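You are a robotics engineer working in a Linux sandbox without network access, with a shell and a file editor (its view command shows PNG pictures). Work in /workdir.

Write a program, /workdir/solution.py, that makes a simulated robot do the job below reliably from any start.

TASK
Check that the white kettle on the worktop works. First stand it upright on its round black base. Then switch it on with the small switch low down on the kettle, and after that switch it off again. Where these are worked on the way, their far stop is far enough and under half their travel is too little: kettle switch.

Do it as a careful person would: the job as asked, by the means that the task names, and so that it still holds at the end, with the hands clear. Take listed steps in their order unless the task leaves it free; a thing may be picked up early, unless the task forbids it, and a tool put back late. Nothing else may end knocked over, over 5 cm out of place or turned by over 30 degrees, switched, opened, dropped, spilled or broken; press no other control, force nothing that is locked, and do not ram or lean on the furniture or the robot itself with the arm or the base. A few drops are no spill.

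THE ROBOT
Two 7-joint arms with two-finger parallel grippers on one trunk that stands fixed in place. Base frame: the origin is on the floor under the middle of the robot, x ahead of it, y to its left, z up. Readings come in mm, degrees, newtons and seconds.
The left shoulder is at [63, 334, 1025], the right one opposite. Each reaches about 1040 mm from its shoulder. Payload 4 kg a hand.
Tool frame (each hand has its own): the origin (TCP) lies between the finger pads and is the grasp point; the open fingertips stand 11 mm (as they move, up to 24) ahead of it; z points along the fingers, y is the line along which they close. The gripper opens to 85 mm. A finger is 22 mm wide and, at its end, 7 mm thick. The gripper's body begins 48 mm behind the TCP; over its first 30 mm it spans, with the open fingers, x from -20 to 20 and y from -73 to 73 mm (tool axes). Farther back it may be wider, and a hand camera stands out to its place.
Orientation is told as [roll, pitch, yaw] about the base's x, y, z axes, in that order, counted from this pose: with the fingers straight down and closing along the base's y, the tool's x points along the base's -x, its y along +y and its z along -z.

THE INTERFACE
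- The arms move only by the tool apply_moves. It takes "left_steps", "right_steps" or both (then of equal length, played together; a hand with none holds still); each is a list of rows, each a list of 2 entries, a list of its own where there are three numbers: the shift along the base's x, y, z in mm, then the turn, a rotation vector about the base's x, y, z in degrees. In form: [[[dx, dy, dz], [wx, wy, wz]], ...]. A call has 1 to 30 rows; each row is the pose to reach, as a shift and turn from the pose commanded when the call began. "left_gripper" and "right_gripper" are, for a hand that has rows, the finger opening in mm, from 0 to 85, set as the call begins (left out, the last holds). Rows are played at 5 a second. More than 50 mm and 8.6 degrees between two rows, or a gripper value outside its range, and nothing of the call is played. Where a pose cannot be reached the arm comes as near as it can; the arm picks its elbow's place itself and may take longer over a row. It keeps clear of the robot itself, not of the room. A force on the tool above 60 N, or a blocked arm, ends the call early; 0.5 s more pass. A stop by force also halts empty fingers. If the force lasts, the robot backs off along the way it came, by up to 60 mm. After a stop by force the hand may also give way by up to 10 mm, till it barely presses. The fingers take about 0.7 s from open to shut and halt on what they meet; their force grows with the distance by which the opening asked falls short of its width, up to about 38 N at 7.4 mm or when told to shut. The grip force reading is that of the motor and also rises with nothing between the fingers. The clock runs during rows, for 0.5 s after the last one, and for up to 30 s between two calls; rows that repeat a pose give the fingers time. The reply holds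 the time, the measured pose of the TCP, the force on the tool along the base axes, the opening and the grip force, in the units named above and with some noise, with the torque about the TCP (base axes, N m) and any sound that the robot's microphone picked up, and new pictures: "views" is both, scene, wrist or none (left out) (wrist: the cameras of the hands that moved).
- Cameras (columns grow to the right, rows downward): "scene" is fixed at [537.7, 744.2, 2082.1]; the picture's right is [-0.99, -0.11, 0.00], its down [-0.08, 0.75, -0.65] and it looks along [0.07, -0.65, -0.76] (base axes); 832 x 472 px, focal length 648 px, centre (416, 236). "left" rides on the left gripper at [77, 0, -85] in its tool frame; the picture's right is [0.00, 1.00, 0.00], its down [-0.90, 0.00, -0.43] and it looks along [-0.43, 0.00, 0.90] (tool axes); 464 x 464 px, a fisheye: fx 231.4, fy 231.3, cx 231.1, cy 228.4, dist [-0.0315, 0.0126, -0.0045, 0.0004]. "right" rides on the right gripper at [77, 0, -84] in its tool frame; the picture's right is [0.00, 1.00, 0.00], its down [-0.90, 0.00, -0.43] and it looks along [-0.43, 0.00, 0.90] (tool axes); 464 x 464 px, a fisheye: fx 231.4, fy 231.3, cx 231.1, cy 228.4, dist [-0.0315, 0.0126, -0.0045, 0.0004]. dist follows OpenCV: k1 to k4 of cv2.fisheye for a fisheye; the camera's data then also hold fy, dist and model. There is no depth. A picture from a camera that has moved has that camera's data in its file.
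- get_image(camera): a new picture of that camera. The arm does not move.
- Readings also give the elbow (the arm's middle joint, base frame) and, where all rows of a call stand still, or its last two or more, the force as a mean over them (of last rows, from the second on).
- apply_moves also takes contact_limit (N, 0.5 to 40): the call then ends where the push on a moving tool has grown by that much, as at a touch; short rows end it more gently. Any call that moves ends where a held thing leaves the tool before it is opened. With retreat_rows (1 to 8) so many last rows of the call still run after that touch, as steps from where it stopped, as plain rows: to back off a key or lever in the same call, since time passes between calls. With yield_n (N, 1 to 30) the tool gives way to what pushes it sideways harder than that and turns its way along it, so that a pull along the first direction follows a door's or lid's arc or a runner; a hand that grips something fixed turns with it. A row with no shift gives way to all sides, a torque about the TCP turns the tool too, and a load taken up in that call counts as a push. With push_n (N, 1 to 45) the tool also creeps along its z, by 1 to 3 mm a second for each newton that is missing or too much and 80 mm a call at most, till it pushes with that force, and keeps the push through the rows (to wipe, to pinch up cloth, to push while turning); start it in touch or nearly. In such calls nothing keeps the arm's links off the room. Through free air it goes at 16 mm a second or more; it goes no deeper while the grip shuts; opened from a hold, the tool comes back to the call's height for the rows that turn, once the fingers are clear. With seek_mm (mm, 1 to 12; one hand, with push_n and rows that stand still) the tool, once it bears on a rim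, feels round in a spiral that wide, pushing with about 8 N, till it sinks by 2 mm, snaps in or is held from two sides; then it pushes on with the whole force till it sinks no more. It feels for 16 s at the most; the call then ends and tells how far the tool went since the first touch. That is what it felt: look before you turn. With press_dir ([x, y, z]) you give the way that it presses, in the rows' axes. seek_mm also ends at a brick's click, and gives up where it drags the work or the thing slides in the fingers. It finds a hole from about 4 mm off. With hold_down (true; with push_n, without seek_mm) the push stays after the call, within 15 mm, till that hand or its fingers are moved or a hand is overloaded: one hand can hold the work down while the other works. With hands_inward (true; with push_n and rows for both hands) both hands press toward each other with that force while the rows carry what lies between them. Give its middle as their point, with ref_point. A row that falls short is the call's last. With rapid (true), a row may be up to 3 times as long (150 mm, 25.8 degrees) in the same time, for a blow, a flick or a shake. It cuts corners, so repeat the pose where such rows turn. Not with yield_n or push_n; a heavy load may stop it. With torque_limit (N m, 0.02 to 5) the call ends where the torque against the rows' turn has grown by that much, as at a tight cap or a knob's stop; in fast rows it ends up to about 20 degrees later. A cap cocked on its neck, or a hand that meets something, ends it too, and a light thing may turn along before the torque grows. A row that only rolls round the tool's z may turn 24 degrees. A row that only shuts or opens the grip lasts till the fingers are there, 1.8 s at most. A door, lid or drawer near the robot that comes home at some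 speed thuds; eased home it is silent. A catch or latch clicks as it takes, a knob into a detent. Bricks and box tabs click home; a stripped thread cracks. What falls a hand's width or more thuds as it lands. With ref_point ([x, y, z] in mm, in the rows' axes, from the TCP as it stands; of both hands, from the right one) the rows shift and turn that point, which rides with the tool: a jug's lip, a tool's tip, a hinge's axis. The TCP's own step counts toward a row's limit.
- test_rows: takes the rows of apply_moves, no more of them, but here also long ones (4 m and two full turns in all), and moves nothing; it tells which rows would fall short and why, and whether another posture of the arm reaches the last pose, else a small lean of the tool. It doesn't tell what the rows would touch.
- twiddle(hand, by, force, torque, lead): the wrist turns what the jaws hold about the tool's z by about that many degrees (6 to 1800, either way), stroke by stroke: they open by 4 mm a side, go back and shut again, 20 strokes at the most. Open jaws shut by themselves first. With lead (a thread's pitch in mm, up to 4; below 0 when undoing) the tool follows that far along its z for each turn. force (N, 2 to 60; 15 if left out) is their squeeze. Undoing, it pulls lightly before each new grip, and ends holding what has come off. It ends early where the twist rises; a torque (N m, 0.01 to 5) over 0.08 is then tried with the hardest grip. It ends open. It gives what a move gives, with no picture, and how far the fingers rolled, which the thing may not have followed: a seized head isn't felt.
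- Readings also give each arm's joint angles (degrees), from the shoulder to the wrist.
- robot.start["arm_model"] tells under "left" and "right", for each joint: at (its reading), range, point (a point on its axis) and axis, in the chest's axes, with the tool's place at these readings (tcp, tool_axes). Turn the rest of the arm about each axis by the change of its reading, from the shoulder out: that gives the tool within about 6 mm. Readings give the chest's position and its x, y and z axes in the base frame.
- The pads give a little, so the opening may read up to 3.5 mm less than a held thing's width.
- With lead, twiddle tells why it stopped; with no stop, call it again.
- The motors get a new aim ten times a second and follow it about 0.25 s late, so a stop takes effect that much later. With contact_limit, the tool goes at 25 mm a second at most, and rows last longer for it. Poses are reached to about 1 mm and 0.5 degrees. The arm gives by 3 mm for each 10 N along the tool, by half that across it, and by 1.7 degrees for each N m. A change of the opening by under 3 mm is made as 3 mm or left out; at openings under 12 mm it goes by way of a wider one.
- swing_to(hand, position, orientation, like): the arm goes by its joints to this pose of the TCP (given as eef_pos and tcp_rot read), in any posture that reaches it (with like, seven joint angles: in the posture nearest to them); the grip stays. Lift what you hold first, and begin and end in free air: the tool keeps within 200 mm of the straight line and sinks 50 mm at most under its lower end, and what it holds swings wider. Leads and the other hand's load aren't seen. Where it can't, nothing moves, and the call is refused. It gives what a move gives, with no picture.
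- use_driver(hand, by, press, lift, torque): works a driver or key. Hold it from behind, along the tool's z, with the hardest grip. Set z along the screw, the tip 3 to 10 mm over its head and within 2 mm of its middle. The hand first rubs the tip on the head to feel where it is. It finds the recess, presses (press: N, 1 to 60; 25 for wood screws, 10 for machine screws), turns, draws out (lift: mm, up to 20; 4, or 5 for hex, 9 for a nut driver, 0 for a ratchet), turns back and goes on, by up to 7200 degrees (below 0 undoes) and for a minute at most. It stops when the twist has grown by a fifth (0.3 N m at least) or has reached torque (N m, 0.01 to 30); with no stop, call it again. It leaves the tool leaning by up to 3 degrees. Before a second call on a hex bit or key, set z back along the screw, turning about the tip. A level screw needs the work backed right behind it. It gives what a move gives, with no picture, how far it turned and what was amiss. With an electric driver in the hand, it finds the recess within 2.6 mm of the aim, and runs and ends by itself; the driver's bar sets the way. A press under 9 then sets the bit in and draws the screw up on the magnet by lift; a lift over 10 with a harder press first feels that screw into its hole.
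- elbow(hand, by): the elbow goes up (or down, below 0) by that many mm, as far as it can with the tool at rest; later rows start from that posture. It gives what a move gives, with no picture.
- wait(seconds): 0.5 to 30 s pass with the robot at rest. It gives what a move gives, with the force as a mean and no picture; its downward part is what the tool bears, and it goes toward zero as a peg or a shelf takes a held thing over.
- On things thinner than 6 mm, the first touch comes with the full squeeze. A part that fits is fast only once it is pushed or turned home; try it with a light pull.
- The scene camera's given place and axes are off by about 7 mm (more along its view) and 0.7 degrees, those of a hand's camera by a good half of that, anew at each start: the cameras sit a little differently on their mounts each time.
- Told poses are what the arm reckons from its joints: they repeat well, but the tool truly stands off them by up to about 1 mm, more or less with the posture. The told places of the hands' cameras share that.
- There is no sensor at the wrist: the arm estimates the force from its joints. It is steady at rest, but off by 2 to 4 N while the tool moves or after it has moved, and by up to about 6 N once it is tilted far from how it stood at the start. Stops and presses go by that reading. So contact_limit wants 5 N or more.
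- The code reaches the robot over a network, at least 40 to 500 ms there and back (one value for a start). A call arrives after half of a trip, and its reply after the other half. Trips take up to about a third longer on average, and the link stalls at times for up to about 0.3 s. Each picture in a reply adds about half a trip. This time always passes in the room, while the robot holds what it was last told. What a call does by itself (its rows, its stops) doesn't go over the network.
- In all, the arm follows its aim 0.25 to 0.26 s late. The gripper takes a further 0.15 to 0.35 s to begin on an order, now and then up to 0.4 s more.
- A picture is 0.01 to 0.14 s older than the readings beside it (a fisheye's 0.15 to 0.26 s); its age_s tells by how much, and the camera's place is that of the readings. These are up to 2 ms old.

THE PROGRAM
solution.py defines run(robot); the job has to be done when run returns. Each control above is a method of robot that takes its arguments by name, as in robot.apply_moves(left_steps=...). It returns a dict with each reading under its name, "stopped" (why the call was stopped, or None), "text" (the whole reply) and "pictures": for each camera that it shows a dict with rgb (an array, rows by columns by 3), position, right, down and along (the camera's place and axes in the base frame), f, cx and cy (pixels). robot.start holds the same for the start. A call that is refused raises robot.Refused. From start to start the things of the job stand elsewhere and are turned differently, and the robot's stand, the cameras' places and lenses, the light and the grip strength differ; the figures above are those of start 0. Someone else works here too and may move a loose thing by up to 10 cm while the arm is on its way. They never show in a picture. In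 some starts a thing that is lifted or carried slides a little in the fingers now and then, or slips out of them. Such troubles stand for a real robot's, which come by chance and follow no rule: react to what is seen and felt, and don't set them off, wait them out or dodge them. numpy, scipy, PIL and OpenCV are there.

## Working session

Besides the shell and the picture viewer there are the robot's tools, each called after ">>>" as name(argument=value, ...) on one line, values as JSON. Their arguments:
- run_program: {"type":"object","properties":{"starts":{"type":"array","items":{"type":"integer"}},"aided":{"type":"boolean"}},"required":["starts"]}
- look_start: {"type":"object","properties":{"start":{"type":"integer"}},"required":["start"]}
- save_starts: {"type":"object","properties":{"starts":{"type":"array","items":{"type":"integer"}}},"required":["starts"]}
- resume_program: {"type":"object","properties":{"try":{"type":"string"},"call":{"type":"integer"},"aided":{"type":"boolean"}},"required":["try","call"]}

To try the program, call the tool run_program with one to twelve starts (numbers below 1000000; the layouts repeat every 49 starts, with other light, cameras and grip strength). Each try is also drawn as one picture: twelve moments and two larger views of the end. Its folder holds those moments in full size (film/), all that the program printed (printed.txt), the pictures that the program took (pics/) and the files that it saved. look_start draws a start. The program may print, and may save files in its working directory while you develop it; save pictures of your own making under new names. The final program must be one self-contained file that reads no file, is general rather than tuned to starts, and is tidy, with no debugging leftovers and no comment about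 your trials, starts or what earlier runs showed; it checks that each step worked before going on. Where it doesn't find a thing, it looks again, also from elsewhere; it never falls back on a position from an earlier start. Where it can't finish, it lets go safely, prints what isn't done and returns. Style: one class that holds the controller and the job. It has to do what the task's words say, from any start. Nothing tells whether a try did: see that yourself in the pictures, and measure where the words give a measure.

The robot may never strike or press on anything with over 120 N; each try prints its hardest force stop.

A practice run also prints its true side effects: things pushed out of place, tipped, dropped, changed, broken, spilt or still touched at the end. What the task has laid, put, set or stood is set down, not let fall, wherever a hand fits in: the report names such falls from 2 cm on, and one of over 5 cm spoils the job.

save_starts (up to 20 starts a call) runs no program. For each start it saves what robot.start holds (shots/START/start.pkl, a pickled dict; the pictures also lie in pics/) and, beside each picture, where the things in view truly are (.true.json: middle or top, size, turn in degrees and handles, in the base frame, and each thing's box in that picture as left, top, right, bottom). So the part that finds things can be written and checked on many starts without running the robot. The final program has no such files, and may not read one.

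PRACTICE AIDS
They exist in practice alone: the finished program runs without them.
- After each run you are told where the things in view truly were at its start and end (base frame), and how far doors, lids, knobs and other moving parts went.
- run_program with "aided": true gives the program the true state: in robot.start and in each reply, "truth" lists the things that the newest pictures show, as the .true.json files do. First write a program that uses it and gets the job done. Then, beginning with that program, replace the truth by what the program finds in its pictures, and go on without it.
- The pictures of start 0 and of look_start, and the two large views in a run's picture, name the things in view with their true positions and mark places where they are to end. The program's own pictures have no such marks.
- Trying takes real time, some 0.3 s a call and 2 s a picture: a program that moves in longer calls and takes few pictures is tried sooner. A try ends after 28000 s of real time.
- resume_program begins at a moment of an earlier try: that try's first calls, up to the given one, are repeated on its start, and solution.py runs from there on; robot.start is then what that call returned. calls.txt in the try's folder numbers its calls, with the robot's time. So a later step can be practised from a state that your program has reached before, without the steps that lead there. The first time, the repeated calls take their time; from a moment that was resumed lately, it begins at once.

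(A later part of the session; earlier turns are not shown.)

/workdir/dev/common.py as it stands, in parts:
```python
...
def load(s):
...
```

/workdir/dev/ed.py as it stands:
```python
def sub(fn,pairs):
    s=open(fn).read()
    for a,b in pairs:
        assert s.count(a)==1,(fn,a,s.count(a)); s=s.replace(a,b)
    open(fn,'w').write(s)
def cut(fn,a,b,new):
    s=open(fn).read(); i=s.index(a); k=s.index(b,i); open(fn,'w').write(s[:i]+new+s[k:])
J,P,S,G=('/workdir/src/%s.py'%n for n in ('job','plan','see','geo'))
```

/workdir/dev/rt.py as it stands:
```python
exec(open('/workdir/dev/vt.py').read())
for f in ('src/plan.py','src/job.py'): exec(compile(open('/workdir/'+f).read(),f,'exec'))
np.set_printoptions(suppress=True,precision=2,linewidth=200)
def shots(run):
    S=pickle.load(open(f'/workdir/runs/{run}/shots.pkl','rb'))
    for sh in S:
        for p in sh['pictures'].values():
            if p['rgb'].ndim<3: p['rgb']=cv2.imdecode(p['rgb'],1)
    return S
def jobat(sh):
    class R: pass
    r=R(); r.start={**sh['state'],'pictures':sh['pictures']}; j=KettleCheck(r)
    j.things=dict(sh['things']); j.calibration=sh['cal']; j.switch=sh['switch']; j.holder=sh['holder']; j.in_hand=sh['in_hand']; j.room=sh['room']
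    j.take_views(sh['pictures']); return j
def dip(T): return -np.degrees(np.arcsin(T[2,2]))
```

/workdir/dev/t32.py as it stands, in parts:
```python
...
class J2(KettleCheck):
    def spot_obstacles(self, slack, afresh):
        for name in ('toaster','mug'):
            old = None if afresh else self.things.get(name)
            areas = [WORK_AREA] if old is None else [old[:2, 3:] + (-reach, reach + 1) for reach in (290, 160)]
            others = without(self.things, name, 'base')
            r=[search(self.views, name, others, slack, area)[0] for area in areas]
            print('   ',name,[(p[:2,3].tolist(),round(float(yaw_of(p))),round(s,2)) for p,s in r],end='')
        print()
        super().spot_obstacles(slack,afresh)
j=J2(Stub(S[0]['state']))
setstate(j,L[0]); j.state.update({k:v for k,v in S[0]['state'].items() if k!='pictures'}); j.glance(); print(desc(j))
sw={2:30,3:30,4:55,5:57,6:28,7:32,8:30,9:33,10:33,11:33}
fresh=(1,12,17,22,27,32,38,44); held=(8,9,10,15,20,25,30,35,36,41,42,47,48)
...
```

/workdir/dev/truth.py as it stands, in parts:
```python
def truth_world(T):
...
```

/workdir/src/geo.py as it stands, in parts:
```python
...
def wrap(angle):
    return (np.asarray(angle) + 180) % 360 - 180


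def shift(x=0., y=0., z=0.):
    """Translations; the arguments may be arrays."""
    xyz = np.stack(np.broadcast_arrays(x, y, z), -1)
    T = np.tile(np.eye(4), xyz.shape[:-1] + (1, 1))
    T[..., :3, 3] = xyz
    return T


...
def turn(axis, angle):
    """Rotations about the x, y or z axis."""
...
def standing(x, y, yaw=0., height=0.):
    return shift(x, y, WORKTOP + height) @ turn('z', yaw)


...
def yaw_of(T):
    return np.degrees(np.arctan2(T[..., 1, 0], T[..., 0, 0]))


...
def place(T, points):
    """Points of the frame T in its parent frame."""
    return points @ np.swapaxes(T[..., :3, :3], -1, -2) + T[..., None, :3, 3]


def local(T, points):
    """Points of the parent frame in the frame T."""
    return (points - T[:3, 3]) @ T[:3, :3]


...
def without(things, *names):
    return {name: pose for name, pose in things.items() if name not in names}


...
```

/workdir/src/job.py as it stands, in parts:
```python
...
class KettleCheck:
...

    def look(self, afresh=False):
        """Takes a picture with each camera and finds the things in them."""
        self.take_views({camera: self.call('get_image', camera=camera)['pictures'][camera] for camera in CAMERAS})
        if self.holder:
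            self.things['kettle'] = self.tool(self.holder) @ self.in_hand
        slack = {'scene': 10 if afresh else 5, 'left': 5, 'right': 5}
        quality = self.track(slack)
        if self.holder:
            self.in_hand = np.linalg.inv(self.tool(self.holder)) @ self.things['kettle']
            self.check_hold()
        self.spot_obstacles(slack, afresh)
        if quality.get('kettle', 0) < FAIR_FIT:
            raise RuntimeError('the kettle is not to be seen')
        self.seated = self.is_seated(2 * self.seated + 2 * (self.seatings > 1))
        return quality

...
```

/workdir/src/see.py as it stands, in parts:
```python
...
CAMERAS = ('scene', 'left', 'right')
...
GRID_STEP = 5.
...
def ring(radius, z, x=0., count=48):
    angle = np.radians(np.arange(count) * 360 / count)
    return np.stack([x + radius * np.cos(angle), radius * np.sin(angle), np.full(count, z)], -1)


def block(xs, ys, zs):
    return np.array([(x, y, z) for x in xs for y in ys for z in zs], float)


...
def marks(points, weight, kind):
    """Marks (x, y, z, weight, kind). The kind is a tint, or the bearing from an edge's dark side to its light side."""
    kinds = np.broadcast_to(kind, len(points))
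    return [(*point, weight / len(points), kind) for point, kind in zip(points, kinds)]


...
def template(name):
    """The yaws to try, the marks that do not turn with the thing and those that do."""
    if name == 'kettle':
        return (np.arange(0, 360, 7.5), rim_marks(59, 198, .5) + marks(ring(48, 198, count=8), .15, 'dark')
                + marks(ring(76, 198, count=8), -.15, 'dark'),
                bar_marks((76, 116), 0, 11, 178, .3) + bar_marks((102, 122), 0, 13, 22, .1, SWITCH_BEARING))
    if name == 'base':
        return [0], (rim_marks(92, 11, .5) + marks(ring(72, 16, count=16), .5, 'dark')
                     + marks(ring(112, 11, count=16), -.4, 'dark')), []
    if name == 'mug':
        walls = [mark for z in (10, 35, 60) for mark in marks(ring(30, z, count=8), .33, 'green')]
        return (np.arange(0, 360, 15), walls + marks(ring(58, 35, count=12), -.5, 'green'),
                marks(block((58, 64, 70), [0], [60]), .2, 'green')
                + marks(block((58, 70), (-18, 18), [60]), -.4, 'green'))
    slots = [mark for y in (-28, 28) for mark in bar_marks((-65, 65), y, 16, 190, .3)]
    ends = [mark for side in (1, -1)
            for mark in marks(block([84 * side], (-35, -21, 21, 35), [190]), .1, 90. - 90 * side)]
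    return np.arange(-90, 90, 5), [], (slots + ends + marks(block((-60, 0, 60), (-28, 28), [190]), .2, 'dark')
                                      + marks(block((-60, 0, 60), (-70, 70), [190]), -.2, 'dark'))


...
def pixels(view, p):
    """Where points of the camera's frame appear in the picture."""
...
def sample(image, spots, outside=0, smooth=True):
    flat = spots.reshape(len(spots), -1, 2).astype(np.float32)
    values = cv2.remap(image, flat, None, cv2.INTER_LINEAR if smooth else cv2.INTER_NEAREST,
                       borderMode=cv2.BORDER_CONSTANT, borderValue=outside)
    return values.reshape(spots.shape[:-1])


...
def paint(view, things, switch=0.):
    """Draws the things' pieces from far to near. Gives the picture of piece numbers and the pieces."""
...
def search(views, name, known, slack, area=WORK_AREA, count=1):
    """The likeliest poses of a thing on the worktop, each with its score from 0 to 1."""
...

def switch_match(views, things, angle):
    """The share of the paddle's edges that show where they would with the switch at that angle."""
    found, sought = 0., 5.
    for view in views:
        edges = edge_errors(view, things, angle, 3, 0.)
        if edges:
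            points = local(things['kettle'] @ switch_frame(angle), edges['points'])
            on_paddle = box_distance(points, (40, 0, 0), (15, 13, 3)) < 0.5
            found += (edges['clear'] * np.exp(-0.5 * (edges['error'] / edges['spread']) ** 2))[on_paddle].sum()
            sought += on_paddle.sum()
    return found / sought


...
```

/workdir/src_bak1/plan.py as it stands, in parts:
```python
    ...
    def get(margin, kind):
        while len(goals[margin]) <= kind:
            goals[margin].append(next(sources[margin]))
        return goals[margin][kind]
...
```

View /workdir/out/mug34.png

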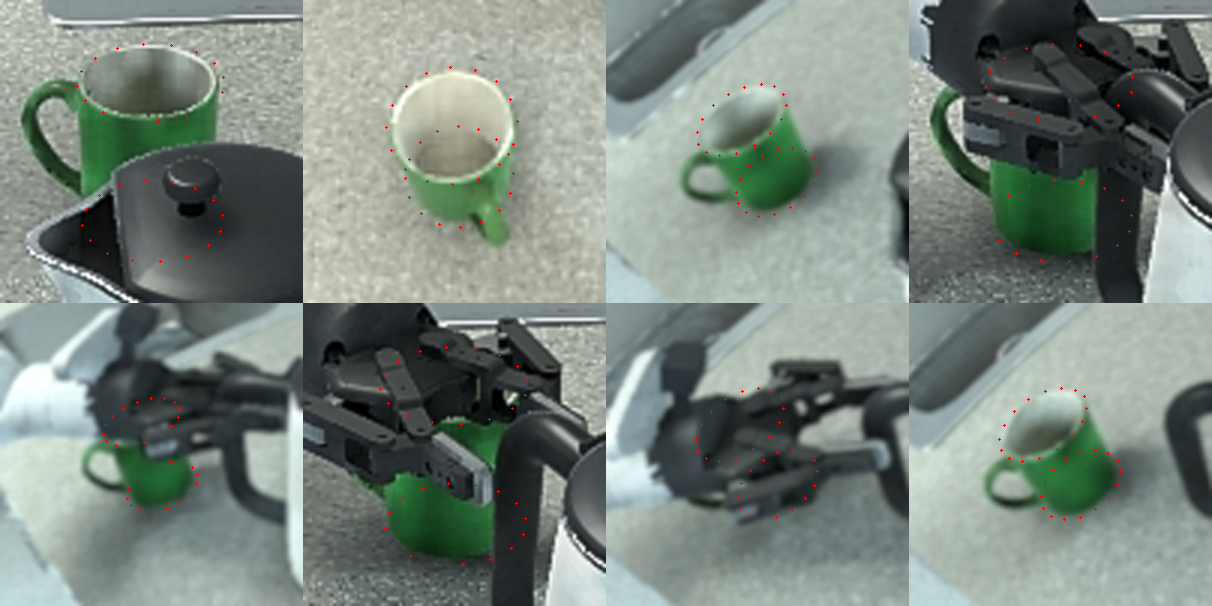

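```bash
cd /workdir && cat > dev/t35.py <<'E'
exec(open('/workdir/dev/rt.py').read())
import glob
MUG_WALL = np.array([(np.sqrt(39**2 - y**2), y, z) for y in np.linspace(-35, 35, 8) for z in np.linspace(8, 88, 7)])
MUG_HANDLE = np.array([(52,0,80),(62,0,78),(70,0,70),(73,0,58),(70,0,44),(63,0,32),(53,0,22)],float)
def green_match(views, known, points_for, grow=0):
    total = 0.
    for view in views:
        g=cv2.dilate(view['green'],np.ones((2*grow+1,)*2))
        verdict = (2 * g - 1) * view['free'] * (paint(view, known)[0] == 0)
        total = total + sample(verdict.astype(np.float32), pixels(view, local(view['pose'], points_for(view)))).mean(1)
    return total
def place_mug(views, known, guess, reach=120):
    steps=np.arange(-reach,reach+1,5.)
    spots=guess[:3,3]+block(steps,steps,[0])
    def wall(view):
        t=view['pose'][:2,3]-guess[:2,3]
        return spots[:,None]+place(turn('z',np.degrees(np.arctan2(t[1],t[0]))),MUG_WALL)
    s=green_match(views,known,wall); b=s.argmax()
    poses=standing(*spots[b,:2],np.arange(0,360,10))
    h=green_match(views,{**known,'mug':poses[0]},lambda v:place(poses,MUG_HANDLE),1)
    return poses[h.argmax()],s[b],s[len(s)//2],h.max()
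if __name__=='__main__':
  runs=sorted(d.split('/')[-2] for d in glob.glob('/workdir/runs/0[34]*/shots.pkl'))
  k=int(sys.argv[1]); out=[]
  for run in runs[k::2]:
    S=shots(run)
    for i,sh in enumerate(S[:-1]):
        W=truth_world(sh['truth'])
        if 'mug' not in W or i==0 or (i>1 and i%2): continue
        j=jobat({**sh,'cal':S[i+1]['cal']}); known=without({**S[i+1]['things'],**W},'mug','base'); M=W['mug']
        sl={'scene':10 if i==1 else 5,'left':5,'right':5}
        t=time.time()
        if i==1: p0,s0=search(j.views,'mug',known,sl)[0]; sh0=0; g=p0
        else: p0,s0=search(j.views,'mug',known,sl,M[:2,3:]+(-290,291))[0]; sh0=search(j.views,'mug',known,sl,M[:2,3:]+(-160,161))[0][1]; g=M
        t1=time.time(); p,s,here,h=place_mug(j.views,known,g); t2=time.time()
        e=lambda p:(np.linalg.norm((p-M)[:2,3]),abs(wrap(yaw_of(p)-yaw_of(M))))
        out.append((run,i,*e(p0),s0,sh0,*e(p),s,here,h,t1-t,t2-t1))
  pickle.dump(out,open(f'out/mug{k}.pkl','wb'))
E
export OMP_NUM_THREADS=1 OPENBLAS_NUM_THREADS=1; python3 dev/t35.py 0 & python3 dev/t35.py 1; wait
cat > dev/t36.py <<'E'
import pickle,numpy as np
np.set_printoptions(suppress=True,precision=2,linewidth=200)
O=pickle.load(open('out/mug0.pkl','rb'))+pickle.load(open('out/mug1.pkl','rb'))
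A=np.array([o[1:] for o in O]); f=A[:,0]==1
for nm,m in (('first',f),('later',~f)):
    print(nm,m.sum())
    for c,n in enumerate('e0 y0 s0 h0 e y s here h t0 t'.split()): print('  ',n,np.percentile(A[m,c+1],[0,5,25,50,75,90,97,100]))
print('gain',np.percentile((A[:,7]-A[:,8])[~f],[50,90,97,99,100]))
for o,a in zip(O,A):
    if (a[0]==1 and (a[5]>10 or a[6]>25)) or (a[0]>1 and a[7]-a[8]>.25): print(o[0],a)
E
python3 dev/t36.py
```

```text
first 50
   e0 [ 1.05  1.96  4.21  6.84  9.09 10.28 13.29 32.09]
   y0 [  0.     1.     4.     8.    26.    65.2  115.53 131.  ]
   s0 [0.17 0.25 0.36 0.39 0.43 0.46 0.47 0.5 ]
   h0 [0. 0. 0. 0. 0. 0. 0. 0.]
   e [0.81 1.01 2.13 3.06 4.12 4.99 6.42 7.73]
   y [0.   0.45 2.   3.   5.   6.   6.53 8.  ]
   s [-0.03  0.38  1.03  1.47  1.96  2.13  2.31  2.54]
   here [-0.57  0.06  0.77  1.26  1.64  1.89  2.06  2.18]
   h [0.15 0.31 0.85 1.2  1.66 2.04 2.5  2.66]
   t0 [0.09 0.1  0.1  0.11 0.11 0.12 0.12 0.12]
   t [0.04 0.05 0.05 0.05 0.05 0.05 0.06 0.06]
later 549
   e0 [  0.     5.     5.    10.    11.18  18.03  36.4  197.99]
   y0 [  0.   3.  11.  22.  43. 131. 154. 172.]
   s0 [0.   0.17 0.34 0.39 0.45 0.48 0.51 0.6 ]
   h0 [0.   0.14 0.33 0.39 0.44 0.47 0.51 0.59]
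   e [  0.     0.     0.     5.     5.    10.    11.18 162.79]
   y [  0.    1.    3.    4.    7.  104.2 156.  166. ]
   s [-0.21  0.16  0.85  1.31  1.63  1.9   2.2   2.77]
   here [-0.21  0.1   0.79  1.21  1.56  1.82  2.05  2.77]
   h [-0.43  0.    0.1   0.67  1.29  1.83  2.26  2.85]
   t0 [0.04 0.04 0.04 0.05 0.05 0.05 0.05 0.06]
   t [0.04 0.05 0.05 0.05 0.05 0.06 0.06 0.06]
gain [0.06 0.22 0.3  0.35 0.39]
031_start15 [ 36.     5.    38.     0.29   0.29  10.   118.     0.7    0.44   0.     0.05   0.05]
033_start163 [ 18.    11.18 133.     0.53   0.53   5.     3.     2.02   1.64   0.6    0.05   0.06]
033_start185 [ 6.    5.   75.    0.47  0.47 10.    5.    1.48  1.2   0.02  0.04  0.05]
033_start185 [10.   15.81 45.    0.41  0.39 10.    5.    0.82  0.54  0.57  0.04  0.05]
033_start185 [18.    5.   30.    0.45  0.45 11.18 95.    1.44  1.19  0.    0.04  0.05]
034_start147 [10.   10.   35.    0.46  0.46  5.    5.    1.44  1.08  1.47  0.05  0.05]
034_start147 [ 14.     5.   155.     0.44   0.44   5.     5.     1.3    1.01   0.06   0.04   0.05]
034_start147 [ 16.     5.   155.     0.43   0.43   7.07  95.     1.21   0.91   0.     0.04   0.05]
034_start147 [18.   10.   35.    0.47  0.47  5.    5.    1.46  1.2   0.44  0.04  0.05]
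034_start147 [20.    5.   20.    0.48  0.48  5.    5.    1.86  1.53  0.57  0.04  0.05]
034_start147 [22.    5.   20.    0.49  0.49  5.    5.    1.85  1.52  0.71  0.04  0.05]
034_start149 [ 4.   15.81 30.    0.47  0.45  7.07  5.    1.64  1.37  0.35  0.04  0.05]
034_start149 [ 6.   15.   30.    0.43  0.42 10.    5.    1.34  0.97  0.19  0.05  0.05]
034_start149 [ 8.    5.   15.    0.52  0.52  5.    5.    2.3   1.96  0.34  0.05  0.05]
034_start154 [  8.    11.18 128.     0.44   0.44   5.   108.     1.33   1.08   0.     0.04   0.05]
034_start182 [18.    5.   27.    0.39  0.39  5.    8.    1.31  0.98  0.42  0.05  0.05]
034_start182 [20.    5.   27.    0.49  0.49  5.    2.    1.79  1.45  0.36  0.05  0.05]
038_start655159 [12.   15.   20.    0.27  0.26  5.    0.    1.01  0.74  0.86  0.05  0.05]
031_start93 [ 4.    5.   16.    0.51  0.51  5.    4.    1.88  1.49  1.61  0.04  0.05]
031_start93 [  6.     0.   104.     0.46   0.46   5.     4.     1.5    1.25   0.48   0.05   0.05]
031_start93 [ 8.    5.   76.    0.5   0.5   5.    4.    2.18  1.84  0.88  0.05  0.05]
031_start93 [ 12.     5.   136.     0.5    0.5    5.     4.     1.96   1.59   1.13   0.05   0.05]
031_start93 [ 24.     5.   136.     0.52   0.52   5.     4.     2.03   1.7    0.63   0.05   0.06]
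032_start24 [14.    0.   28.    0.45  0.45  5.   83.    1.41  1.1   0.    0.04  0.05]
032_start24 [16.    5.   28.    0.43  0.43  5.   53.    1.26  0.99 -0.    0.04  0.05]
032_start31 [ 16.    10.     4.     0.44   0.43   7.07 101.     1.31   1.     0.     0.05   0.05]
032_start31 [ 22.    10.    41.     0.46   0.46   7.07 101.     1.56   1.2    0.     0.05   0.05]
033_start188 [10.    0.   27.    0.43  0.43 10.    8.    1.26  0.99  1.14  0.04  0.05]
033_start188 [14.    7.07 27.    0.39  0.39 10.    2.    0.73  0.47  0.46  0.04  0.05]
033_start188 [18.   11.18 42.    0.46  0.46 10.    2.    1.82  1.55  0.77  0.04  0.05]
033_start188 [22.   11.18 42.    0.47  0.46 10.    2.    1.85  1.56  1.08  0.04  0.05]
033_start188 [24.    0.   27.    0.51  0.51 10.    2.    2.34  2.04  1.15  0.04  0.05]
034_start150 [ 8.    5.   19.    0.53  0.53  5.    6.    2.17  1.89  1.61  0.05  0.05]
038_start168 [20.    7.07 21.    0.52  0.52  5.    4.    2.24  1.97  1.15  0.05  0.05]
```

```bash
cd /workdir && python3 - <<'E'
exec(open('/workdir/dev/ed.py').read())
sub(S,[("""        return (np.arange(0, 360, 15), walls + marks(ring(58, 35, count=12), -.5, 'green'),
                marks(block((58, 64, 70), [0], [60]), .2, 'green')
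                + marks(block((58, 70), (-18, 18), [60]), -.4, 'green'))
""","""        return [0], walls + marks(ring(58, 35, count=12), -.5, 'green'), []
"""),
("def switch_match(",'''MUG_WALL = np.array([(np.sqrt(39 ** 2 - y ** 2), y, z) for y in range(-35, 36, 10) for z in np.linspace(8, 88, 7)])
MUG_HANDLE = np.array([(52, 0, 80), (62, 0, 78), (70, 0, 70), (73, 0, 58), (70, 0, 44), (63, 0, 32), (53, 0, 22)])


def fit_mug(views, mug, known):
    """Shifts the mug to where its near wall shows green and turns it to where its handle does, unless it is hidden."""
    def match(view, hiding, points):
        verdict = (2 * view['green'] - 1) * view['free'] * (paint(view, hiding)[0] == 0)
        return sample(verdict, pixels(view, local(view['pose'], points))).mean(1)

    moves = block(*2 * [np.arange(-120, 121, GRID_STEP)], [0])
    score = -np.minimum(np.linalg.norm(moves, axis=1), 30) / 100
    for view in views:
        x, y = (view['pose'] - mug)[:2, 3]
        facing = standing(*mug[:2, 3], np.degrees(np.arctan2(y, x)))
        score += match(view, known, moves[:, None] + place(facing, MUG_WALL))
    poses = shift(*moves[score.argmax()]) @ mug @ turn('z', np.arange(0, 360, 10))
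    score = sum(match(view, {**known, 'mug': poses[0]}, place(poses, MUG_HANDLE)) for view in views)
    return poses[score.argmax() if score.max() > 0.2 else 0]


def switch_match(''')])
cut(J,'    def spot_obstacles','    def look(','''    def spot_obstacles(self, slack, afresh):
        """Finds the toaster and the mug. Each stays where it was seen unless it shows clearly better elsewhere."""
        for name in ('toaster', 'mug'):
            others = without(self.things, name, 'base')
            if afresh or name not in self.things:
                pose, score = search(self.views, name, others, slack)[0]
                if score > 0.24:
                    self.things[name] = pose
            if name in self.things:
                self.things[name] = {'toaster': fit_toaster, 'mug': fit_mug}[name](self.views, self.things[name], others)

''')
sub(S,[("def switch_match(",'''def fit_toaster(views, toaster, known):
    """Moves the toaster to a place near by at which it shows clearly better."""
    areas = [toaster[:2, 3:] + (-reach, reach + 1) for reach in (290, 160)]
    (pose, score), (_, here) = (search(views, 'toaster', known, dict.fromkeys(CAMERAS, 5), area)[0] for area in areas)
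    return pose if score > max(here + 0.08, 0.24) else toaster


def switch_match(''')])
E
cat > dev/t37.py <<'E'
exec(open('/workdir/dev/rt.py').read())
import glob
runs=sorted(d.split('/')[-2] for d in glob.glob('/workdir/runs/0*/shots.pkl'))
k=int(sys.argv[1]); out=[]; rng=np.random.default_rng(0)
for run in runs[k::2]:
    try: S=shots(run); jobat(S[0])
    except Exception as e: continue
    cur={}
    for i,sh in enumerate(S[:-1]):
        W=truth_world(S[-1]['truth'])
        if 'mug' not in W: continue
        j=jobat({**sh,'cal':S[i+1]['cal']}); j.things={**without(S[i+1]['things'],'mug','toaster'),**cur}; M=W['mug']
        sl={'scene':15 if i==0 else 10 if i==1 else 5,'left':5,'right':5}
        s=search(j.views,'mug',without(j.things,'mug','base'),sl,count=3) if i<2 else [(M,0)]
        j.spot_obstacles(sl,i<2); cur={n:j.things[n] for n in ('mug','toaster') if n in j.things}
        e=lambda p:(np.linalg.norm((p-M)[:2,3]),abs(wrap(yaw_of(p)-yaw_of(M)))) if p is not None else (999,999)
        a=rng.uniform(0,6.3); d=rng.uniform(30,100)
        mv=fit_mug(j.views,shift(d*np.cos(a),d*np.sin(a))@M,without(j.things,'mug','base'))
        te=np.linalg.norm((cur['toaster']-W['toaster'])[:2,3]) if 'toaster' in cur and 'toaster' in W else -1
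        out.append((run,i,*e(cur.get('mug')),s[0][1],max([b for p,b in s if e(p)[0]>90]+[0]),*e(mv),te))
pickle.dump(out,open(f'out/mug{k}.pkl','wb'))
E
cat > dev/t38.py <<'E'
import pickle,numpy as np
np.set_printoptions(suppress=True,precision=2,linewidth=200)
O=pickle.load(open('out/mug0.pkl','rb'))+pickle.load(open('out/mug1.pkl','rb'))
A=np.array([o[1:] for o in O])
for nm,m in (('glance',A[:,0]==0),('first',A[:,0]==1),('later',A[:,0]>1)):
    print(nm,m.sum())
    for c,n in enumerate('e y s false emoved ymoved toaster'.split()): print('  ',n,np.percentile(A[m,c+1],[0,5,25,50,75,90,97,100]))
import collections; B=collections.defaultdict(list)
for o,a in zip(O,A):
    if a[0]>0 and (a[1]>15 or a[2]>25 or a[7]>20): B[o[0]].append((int(a[0]),int(a[1]),int(a[2]),round(a[3],2),int(a[7])))
for r,v in B.items(): print(r,len(v),[tuple(map(float,x)) for x in v[:4]])
E
export OMP_NUM_THREADS=1 OPENBLAS_NUM_THREADS=1; python3 dev/t37.py 0 & python3 dev/t37.py 1; wait; python3 dev/t38.py
```

```text
glance 72
   e [  0.36   1.02   2.02   3.45   5.     6.43 908.44 999.  ]
   y [  0.     1.     3.     4.   154.   162.9  892.27 999.  ]
   s [0.06 0.33 0.44 0.49 0.53 0.54 0.55 0.55]
   false [0.   0.   0.   0.   0.   0.   0.03 0.54]
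   emoved [  0.03   0.94   2.44   3.84   6.05   8.31  34.01 217.05]
   ymoved [ 0.  0.  0.  0.  0.  9. 10. 20.]
   toaster [-1.   -1.    2.83  4.12  6.34  9.41 17.4  25.02]
first 72
   e [  0.36   1.06   2.05   2.9    4.31   5.74 265.62 999.  ]
   y [  0.     1.     3.     5.   157.   165.   171.35 999.  ]
   s [0.05 0.23 0.37 0.42 0.44 0.48 0.5  0.52]
   false [0.   0.   0.   0.   0.   0.   0.12 0.39]
   emoved [  0.55   1.11   1.95   3.32   6.04   8.11  20.22 152.56]
   ymoved [ 0.  0.  0.  0.  0.  0.  0. 10.]
   toaster [ 1.    1.41  2.24  2.83  4.3   5.09  8.8  17.72]
later 1478
   e [  0.81   1.92   3.04   4.52   6.51   8.94 302.35 999.  ]
   y [  0.    1.    2.    4.    5.    8.3 172.  999. ]
   s [0. 0. 0. 0. 0. 0. 0. 0.]
   false [0. 0. 0. 0. 0. 0. 0. 0.]
   emoved [  0.32   1.34   3.07   4.83   7.65  16.89  71.21 205.94]
   ymoved [  0.   0.   0.   0.   0.   0.  10. 150.]
   toaster [ 1.    1.41  2.24  2.83  4.24  5.1  10.   17.72]
013_start8 12 [(1.0, 999.0, 999.0, 0.05, 17.0), (2.0, 999.0, 999.0, 0.0, 17.0), (3.0, 999.0, 999.0, 0.0, 17.0), (4.0, 999.0, 999.0, 0.0, 17.0)]
022_start2 8 [(1.0, 2.0, 165.0, 0.42, 5.0), (2.0, 2.0, 165.0, 0.0, 5.0), (3.0, 2.0, 165.0, 0.0, 5.0), (4.0, 2.0, 165.0, 0.0, 5.0)]
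022_start37 1 [(1.0, 4.0, 167.0, 0.42, 5.0)]
022_start43 8 [(1.0, 6.0, 119.0, 0.29, 10.0), (2.0, 6.0, 119.0, 0.0, 10.0), (3.0, 6.0, 119.0, 0.0, 10.0), (4.0, 6.0, 119.0, 0.0, 10.0)]
032_start10 1 [(1.0, 1.0, 164.0, 0.39, 5.0)]
032_start23 1 [(1.0, 2.0, 153.0, 0.44, 6.0)]
032_start36 1 [(1.0, 2.0, 158.0, 0.52, 1.0)]
032_start40 3 [(1.0, 2.0, 157.0, 0.49, 2.0), (2.0, 2.0, 157.0, 0.0, 2.0), (3.0, 2.0, 157.0, 0.0, 2.0)]
033_start185 2 [(1.0, 0.0, 165.0, 0.39, 5.0), (2.0, 4.0, 165.0, 0.0, 5.0)]
034_start154 2 [(1.0, 2.0, 158.0, 0.39, 3.0), (2.0, 2.0, 158.0, 0.0, 3.0)]
034_start182 2 [(1.0, 2.0, 162.0, 0.47, 1.0), (2.0, 2.0, 162.0, 0.0, 1.0)]
038_start655159 2 [(1.0, 4.0, 160.0, 0.42, 3.0), (2.0, 4.0, 160.0, 0.0, 3.0)]
040_start32414 1 [(8.0, 21.0, 1.0, 0.0, 4.0)]
020_start6 1 [(1.0, 2.0, 154.0, 0.43, 2.0)]
024_start76 34 [(1.0, 302.0, 172.0, 0.39, 4.0), (2.0, 302.0, 172.0, 0.0, 4.0), (3.0, 306.0, 172.0, 0.0, 4.0), (4.0, 306.0, 172.0, 0.0, 4.0)]
024_start93 32 [(1.0, 19.0, 165.0, 0.43, 2.0), (2.0, 19.0, 165.0, 0.0, 2.0), (3.0, 19.0, 165.0, 0.0, 2.0), (4.0, 19.0, 165.0, 0.0, 2.0)]
031_start60 1 [(1.0, 6.0, 158.0, 0.41, 2.0)]
031_start93 3 [(1.0, 2.0, 166.0, 0.43, 2.0), (2.0, 2.0, 166.0, 0.0, 2.0), (3.0, 2.0, 166.0, 0.0, 2.0)]
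032_start31 1 [(9.0, 134.0, 8.0, 0.0, 1.0)]
033_start160 1 [(1.0, 4.0, 165.0, 0.15, 4.0)]
033_start167 1 [(11.0, 89.0, 6.0, 0.0, 2.0)]
034_start150 1 [(1.0, 4.0, 154.0, 0.48, 2.0)]
034_start177 3 [(1.0, 1.0, 163.0, 0.42, 3.0), (2.0, 1.0, 163.0, 0.0, 3.0), (3.0, 1.0, 163.0, 0.0, 3.0)]
034_start194 1 [(1.0, 5.0, 163.0, 0.24, 2.0)]
036_start1023 4 [(1.0, 999.0, 999.0, 0.24, 5.0), (2.0, 999.0, 999.0, 0.0, 5.0), (3.0, 999.0, 999.0, 0.0, 5.0), (9.0, 86.0, 9.0, 0.0, 5.0)]
036_start994 1 [(1.0, 4.0, 154.0, 0.44, 4.0)]
038_start40 4 [(1.0, 2.0, 157.0, 0.49, 3.0), (2.0, 2.0, 157.0, 0.0, 3.0), (16.0, 92.0, 3.0, 0.0, 3.0), (17.0, 92.0, 3.0, 0.0, 3.0)]
```

```bash
cd /workdir && python3 - <<'E'
exec(open('/workdir/dev/ed.py').read())
cut(S,'def fit_mug','def fit_toaster','''def fit_mug(views, mug, known):
    """Shifts the mug to where its near wall shows green and turns it to where its handle does, unless it is hidden."""
    def match(view, hiding, points, par):
        verdict = (view['green'] - par) * view['free'] * (paint(view, hiding)[0] == 0)
        return sample(verdict, pixels(view, local(view['pose'], points))).mean(1)

    moves, score = block(*2 * [np.arange(-120, 121, GRID_STEP)], [0]), 0.
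    for view in views:
        x, y = (view['pose'] - mug)[:2, 3]
        facing = standing(*mug[:2, 3], np.degrees(np.arctan2(y, x)))
        score += match(view, known, moves[:, None] + place(facing, MUG_WALL), 0.5)
    score = np.maximum(score, 0) - np.minimum(np.linalg.norm(moves, axis=1), 30) / 200
    poses = shift(*moves[score.argmax()]) @ mug @ turn('z', np.arange(0, 360, 10))
    score = sum(match(view, {**known, 'mug': poses[0]}, place(poses, MUG_HANDLE), 0.) for view in views)
    return poses[score.argmax() if score.max() > score[0] + 0.1 else 0]


''')
sub(J,[("""        for name in ('toaster', 'mug'):
            others""","""        for name, least, refit in (('toaster', 0.24, fit_toaster), ('mug', 0.14, fit_mug)):
            others"""),("if score > 0.24:","if score > least:"),("{'toaster': fit_toaster, 'mug': fit_mug}[name](","refit(")])
sub('dev/t37.py',[("W=truth_world(S[-1]['truth'])","W={**truth_world(S[-1]['truth']),**truth_world(sh['truth'])}")])
E
export OMP_NUM_THREADS=1 OPENBLAS_NUM_THREADS=1; python3 dev/t37.py 0 & python3 dev/t37.py 1; wait; python3 dev/t38.py; ls shots | wc -l; cat dev/common.py dev/feas.py
```

```text
glance 72
   e [  0.36   1.02   1.92   3.37   4.75   5.94  18.18 999.  ]
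   y [  0.     1.     2.     3.     4.25   6.   146.84 999.  ]
   s [0.06 0.33 0.44 0.49 0.53 0.54 0.55 0.55]
   false [0.   0.   0.   0.   0.   0.   0.   0.22]
   emoved [ 0.03  0.94  2.44  3.71  5.88  7.99 27.21 48.89]
   ymoved [  0.    0.    0.    0.    0.    0.   46.1 140. ]
   toaster [-1.   -1.    2.83  4.18  6.42  9.37 17.29 25.02]
first 72
   e [  0.36   1.05   2.05   2.9    4.31   5.74  10.52 999.  ]
   y [  0.     1.     2.     4.     5.     6.   104.57 999.  ]
   s [0.05 0.23 0.37 0.42 0.44 0.48 0.5  0.52]
   false [0.   0.   0.   0.   0.   0.   0.07 0.22]
   emoved [ 0.55  1.11  1.95  3.3   5.82  8.03 49.05 63.07]
   ymoved [  0.    0.    0.    0.    0.   10.  133.1 180. ]
   toaster [ 0.79  1.39  2.    3.02  4.41  5.11  8.08 17.72]
later 1478
   e [  0.81   1.92   2.83   4.52   6.35   8.02   9.92 306.99]
   y [  0.   1.   2.   4.   5.   8.  12. 179.]
   s [0. 0. 0. 0. 0. 0. 0. 0.]
   false [0. 0. 0. 0. 0. 0. 0. 0.]
   emoved [ 0.32  1.34  3.11  4.86  7.61 30.49 75.97 99.3 ]
   ymoved [  0.    0.    0.    0.    0.   10.   66.9 180. ]
   toaster [ 1.    1.41  2.24  2.83  4.24  5.1  10.   17.72]
013_start8 12 [(1.0, 999.0, 999.0, 0.05, 17.0), (2.0, 28.0, 164.0, 0.0, 17.0), (3.0, 28.0, 164.0, 0.0, 17.0), (4.0, 28.0, 164.0, 0.0, 17.0)]
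033_start185 5 [(13.0, 7.0, 75.0, 0.0, 5.0), (14.0, 7.0, 75.0, 0.0, 5.0), (15.0, 7.0, 75.0, 0.0, 5.0), (16.0, 7.0, 75.0, 0.0, 5.0)]
038_start1019 5 [(19.0, 4.0, 79.0, 0.0, 2.0), (20.0, 4.0, 79.0, 0.0, 2.0), (21.0, 4.0, 79.0, 0.0, 2.0), (22.0, 4.0, 79.0, 0.0, 2.0)]
024_start76 10 [(25.0, 306.0, 172.0, 0.0, 4.0), (26.0, 306.0, 172.0, 0.0, 4.0), (27.0, 306.0, 172.0, 0.0, 4.0), (28.0, 306.0, 172.0, 0.0, 4.0)]
032_start31 4 [(1.0, 32.0, 161.0, 0.2, 1.0), (2.0, 32.0, 161.0, 0.0, 1.0), (3.0, 32.0, 161.0, 0.0, 1.0), (4.0, 32.0, 179.0, 0.0, 1.0)]
036_start1023 1 [(1.0, 6.0, 119.0, 0.24, 5.0)]
60
import json,pickle,numpy as np,os,cv2,sys
sys.path.insert(0,'/workdir/dev')
from mont import mont
def load(s):
    d=pickle.load(open(f'/workdir/shots/{s}/start.pkl','rb'))
    T={}
    for c in ('left','right','scene'):
        for t in json.load(open(f'/workdir/shots/{s}/pics/000_{c}.true.json'))['things']:
            n=t['name']
            if n=='kettle base' and 'top' not in t: n='base body'
            T[n]=t
    return d,T
def proj(c,P):
    P=np.asarray(P,float)-np.array(c['position'])
    x=P@np.array(c['right']);y=P@np.array(c['down']);z=P@np.array(c['along'])
    if c.get('model')=='fisheye':
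        r=np.hypot(x,y)+1e-9;t=np.arctan2(r,z);k=c['dist']
        td=t*(1+k[0]*t**2+k[1]*t**4+k[2]*t**6+k[3]*t**8)
        return np.stack([c['cx']+c['f']*td*x/r,c['cy']+c['fy']*td*y/r],-1)
    return np.stack([c['cx']+c['f']*x/z,c['cy']+c['f']*y/z],-1)
def crop(c,P,half_mm,size=240):
    uv=proj(c,P); d=np.linalg.norm(np.array(P)-c['position']); h=half_mm*c['f']/d
    s=size/(2*h)
    M=np.array([[s,0,size/2-s*uv[0]],[0,s,size/2-s*uv[1]]])
    return cv2.warpAffine(c['rgb'][...,::-1].copy(),M,(size,size),flags=cv2.INTER_CUBIC)
def hd(a): a=np.radians(a); return np.array([np.cos(a),np.sin(a),0])
Z=np.array([0,0,1.])
def kpose(T):
    k=T['kettle']; return np.array(k['centre'])-31*hd(k['yaw'])-98*Z,k['yaw']
def rect(c,O,u,v,ur,vr,s=3,grid=20,gam=0.7):
    U,V=np.meshgrid(np.arange(ur[0]*s,ur[1]*s)/s,np.arange(vr[1]*s,vr[0]*s,-1)/s)
    uv=proj(c,O+U[...,None]*u+V[...,None]*v).astype(np.float32)
    im=cv2.remap(c['rgb'][...,::-1].copy(),uv[...,0],uv[...,1],cv2.INTER_CUBIC)
    im=(255*(im/255.)**gam).astype(np.uint8)
    if grid:
        o=im.copy()
        for x in range(-400,400,grid):
            if ur[0]<=x<ur[1]:
                X=int((x-ur[0])*s); cv2.line(o,(X,0),(X,im.shape[0]),(0,0,255),1); cv2.putText(im,str(x),(X,im.shape[0]-4),0,0.35,(0,255,255),1)
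            if vr[0]<x<=vr[1]:
                Y=int((vr[1]-x)*s); cv2.line(o,(0,Y),(im.shape[1],Y),(0,0,255),1); cv2.putText(im,str(x),(0,Y),0,0.35,(0,255,255),1)
        im=cv2.addWeighted(im,0.7,o,0.3,0)
    return im
exec(open('/workdir/dev/vt.py').read()); exec(compile(open('/workdir/src/plan.py').read(),'plan.py','exec'))
import os
Ws=pickle.load(open('/workdir/dev/worlds.pkl','rb'))
def carry_rooms(p,W):
    h=p['hand']; n=len(p['route']); J=np.array([solve_arm(h,T@CARRY_GRASP,s,f)[0] for T,s in zip(p['route'],p['swivels']) for f in (1,-1)]).reshape(n,2,7)
    return 'j%.0f t%.0f h%.0f k%.0f'%(posture_room(h,p['postures'],without(W,'kettle')).min(),load_room(h,J[:,0]).min(),hand_room(arm_pose(h,p['postures'])[0],W).min(),kettle_room(p['route'],without(W,'base')).min())
def sim(s,W,note=''):
    W=dict(W); out=[]; t=time.time(); K=W['kettle']; R=room_of(W); rng=np.random.default_rng(s); seated=False
    for i in range(8):
        p=plan_next({**W,**R},seated)
        if p is None: out.append('FAIL'); break
        if p['do']=='turn':
            g=p['grasp']; out.append(f"turn {p['hand'][0]} {p['angle']:.0f}"+(f" lean{np.degrees(np.arcsin(abs(g[2,1]))):.0f}" if abs(g[2,1])>.01 else '')); W['kettle']=W['kettle']@turn('z',p['angle']+rng.normal()*1.)
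        elif p['do']=='carry':
            E=p['route'][-1]; seated=p['onto base']; r=carry_rooms(p,{**W,**R})
            W['kettle']=seat_of(W['base'],yaw_of(E)) if seated else standing(*E[:2,3],yaw_of(E))
            out.append(f"{'carry' if seated else 'hop'} {p['hand'][0]} {yaw_of(p['route'][0])%360:.0f}>{yaw_of(W['kettle'])%360:.0f} sw{p['swivels'][0]:.0f}>{p['swivels'][-1]:.0f} n{len(p['route'])} {r}")
        else: out.append(f"sw {p['hand'][0]} {p['dip']} {plan_switch({**W,**R})[1]:.0f}"); break
    else: out.append('LOOP')
    print(s,note,' | '.join(out),'%.0fs'%(time.time()-t),flush=True)
if __name__=='__main__':
    for s in [int(a) for a in sys.argv[1:]] or range(49): sim(s,Ws[s])
```

```bash
cd /workdir && python3 - <<'E'
exec(open('/workdir/dev/ed.py').read())
sub(S,[("[(52, 0, 80), (62, 0, 78), (70, 0, 70), (73, 0, 58), (70, 0, 44), (63, 0, 32), (53, 0, 22)]","[(62, 0, 78), (70, 0, 70), (73, 0, 58), (70, 0, 44), (63, 0, 32)]")])
sub(J,[("if score > least:","if score > (0.3 if name in self.things else least):")])
E
export OMP_NUM_THREADS=1 OPENBLAS_NUM_THREADS=1; python3 dev/t37.py 0 & python3 dev/t37.py 1; wait; python3 dev/t38.py; python3 - <<'E'
import pickle
S=pickle.load(open('/workdir/runs/024_start76/shots.pkl','rb'))
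print(S[24]['truth']['mug'],S[25]['truth']['mug'])
E
```

```text
glance 72
   e [  0.36   1.02   1.92   3.37   4.75   5.94  18.18 999.  ]
   y [  0.     1.     2.     4.     5.     6.   152.74 999.  ]
   s [0.06 0.33 0.44 0.49 0.53 0.54 0.55 0.55]
   false [0.   0.   0.   0.   0.   0.   0.   0.22]
   emoved [ 0.03  0.94  2.44  3.71  5.88  7.99 27.21 48.89]
   ymoved [  0.    0.    0.    0.    0.    9.   18.7 140. ]
   toaster [-1.   -1.    2.83  4.18  6.42  9.37 17.29 25.02]
first 72
   e [  0.36   1.05   1.97   2.78   4.09   5.36   6.79 999.  ]
   y [  0.     1.     2.     4.     5.     6.9  104.57 999.  ]
   s [0.05 0.23 0.37 0.42 0.44 0.48 0.5  0.52]
   false [0.   0.   0.   0.   0.   0.   0.07 0.22]
   emoved [ 0.55  1.11  1.95  3.3   5.82  8.03 49.05 63.07]
   ymoved [  0.    0.    0.    0.    0.   10.  124.4 180. ]
   toaster [ 0.79  1.39  2.    3.02  4.41  5.11  8.08 17.72]
later 1478
   e [  0.81   1.92   2.83   4.52   6.27   8.04  10.77 306.99]
   y [  0.     1.     2.     4.     6.     9.    54.07 172.  ]
   s [0. 0. 0. 0. 0. 0. 0. 0.]
   false [0. 0. 0. 0. 0. 0. 0. 0.]
   emoved [ 0.32  1.34  3.11  4.86  7.61 30.49 75.97 99.3 ]
   ymoved [  0.   0.   0.   0.   0.  10.  70. 180.]
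   toaster [ 1.    1.41  2.24  2.83  4.24  5.1  10.   17.72]
013_start8 12 [(1.0, 999.0, 999.0, 0.05, 17.0), (2.0, 28.0, 164.0, 0.0, 17.0), (3.0, 28.0, 164.0, 0.0, 17.0), (4.0, 28.0, 164.0, 0.0, 17.0)]
022_start2 1 [(5.0, 13.0, 115.0, 0.0, 5.0)]
022_start43 4 [(1.0, 5.0, 151.0, 0.29, 10.0), (2.0, 5.0, 151.0, 0.0, 10.0), (3.0, 5.0, 151.0, 0.0, 10.0), (4.0, 5.0, 161.0, 0.0, 10.0)]
024_start60 2 [(9.0, 4.0, 52.0, 0.0, 2.0), (17.0, 4.0, 52.0, 0.0, 2.0)]
031_start76 4 [(11.0, 6.0, 35.0, 0.0, 4.0), (16.0, 6.0, 55.0, 0.0, 4.0), (17.0, 6.0, 55.0, 0.0, 4.0), (18.0, 6.0, 55.0, 0.0, 4.0)]
033_start185 5 [(13.0, 7.0, 75.0, 0.0, 5.0), (14.0, 7.0, 75.0, 0.0, 5.0), (15.0, 7.0, 75.0, 0.0, 5.0), (16.0, 7.0, 75.0, 0.0, 5.0)]
034_start149 3 [(17.0, 7.0, 45.0, 0.0, 7.0), (18.0, 2.0, 45.0, 0.0, 7.0), (19.0, 2.0, 45.0, 0.0, 7.0)]
034_start154 5 [(10.0, 10.0, 28.0, 0.0, 3.0), (11.0, 10.0, 28.0, 0.0, 3.0), (12.0, 10.0, 28.0, 0.0, 3.0), (13.0, 10.0, 28.0, 0.0, 3.0)]
034_start168 4 [(16.0, 5.0, 34.0, 0.0, 2.0), (17.0, 5.0, 34.0, 0.0, 2.0), (18.0, 5.0, 34.0, 0.0, 2.0), (19.0, 5.0, 34.0, 0.0, 2.0)]
036_start1019 2 [(26.0, 4.0, 79.0, 0.0, 2.0), (27.0, 4.0, 79.0, 0.0, 2.0)]
038_start1019 5 [(19.0, 4.0, 79.0, 0.0, 2.0), (20.0, 4.0, 79.0, 0.0, 2.0), (21.0, 4.0, 79.0, 0.0, 2.0), (22.0, 4.0, 79.0, 0.0, 2.0)]
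024_start30 1 [(3.0, 3.0, 43.0, 0.0, 2.0)]
024_start76 10 [(25.0, 306.0, 172.0, 0.0, 4.0), (26.0, 306.0, 172.0, 0.0, 4.0), (27.0, 306.0, 172.0, 0.0, 4.0), (28.0, 306.0, 172.0, 0.0, 4.0)]
032_start31 3 [(11.0, 6.0, 59.0, 0.0, 1.0), (12.0, 6.0, 59.0, 0.0, 1.0), (13.0, 6.0, 59.0, 0.0, 1.0)]
033_start167 3 [(13.0, 2.0, 46.0, 0.0, 2.0), (14.0, 2.0, 46.0, 0.0, 2.0), (15.0, 2.0, 46.0, 0.0, 2.0)]
033_start172 2 [(8.0, 3.0, 29.0, 0.0, 2.0), (10.0, 3.0, 29.0, 0.0, 2.0)]
033_start188 3 [(14.0, 8.0, 32.0, 0.0, 1.0), (15.0, 8.0, 32.0, 0.0, 1.0), (16.0, 8.0, 57.0, 0.0, 1.0)]
034_start148 1 [(20.0, 5.0, 66.0, 0.0, 3.0)]
036_start1023 1 [(1.0, 10.0, 119.0, 0.24, 5.0)]
{'name': 'mug', 'centre': [618.0, 192.0, 957.0], 'size': [116.0, 78.0, 95.0], 'yaw': 155.0, 'tilt': 0, 'foot_top_z': [910.0, 1005.0], 'handles': [[570.0, 215.0, 965.0]]} {'name': 'mug', 'centre': [767.0, -102.0, 941.0], 'size': [116.0, 78.0, 95.0], 'yaw': -22.0, 'tilt': 89, 'foot_top_z': [879.0, 1002.0], 'handles': [[808.0, -128.0, 917.0]]}
```

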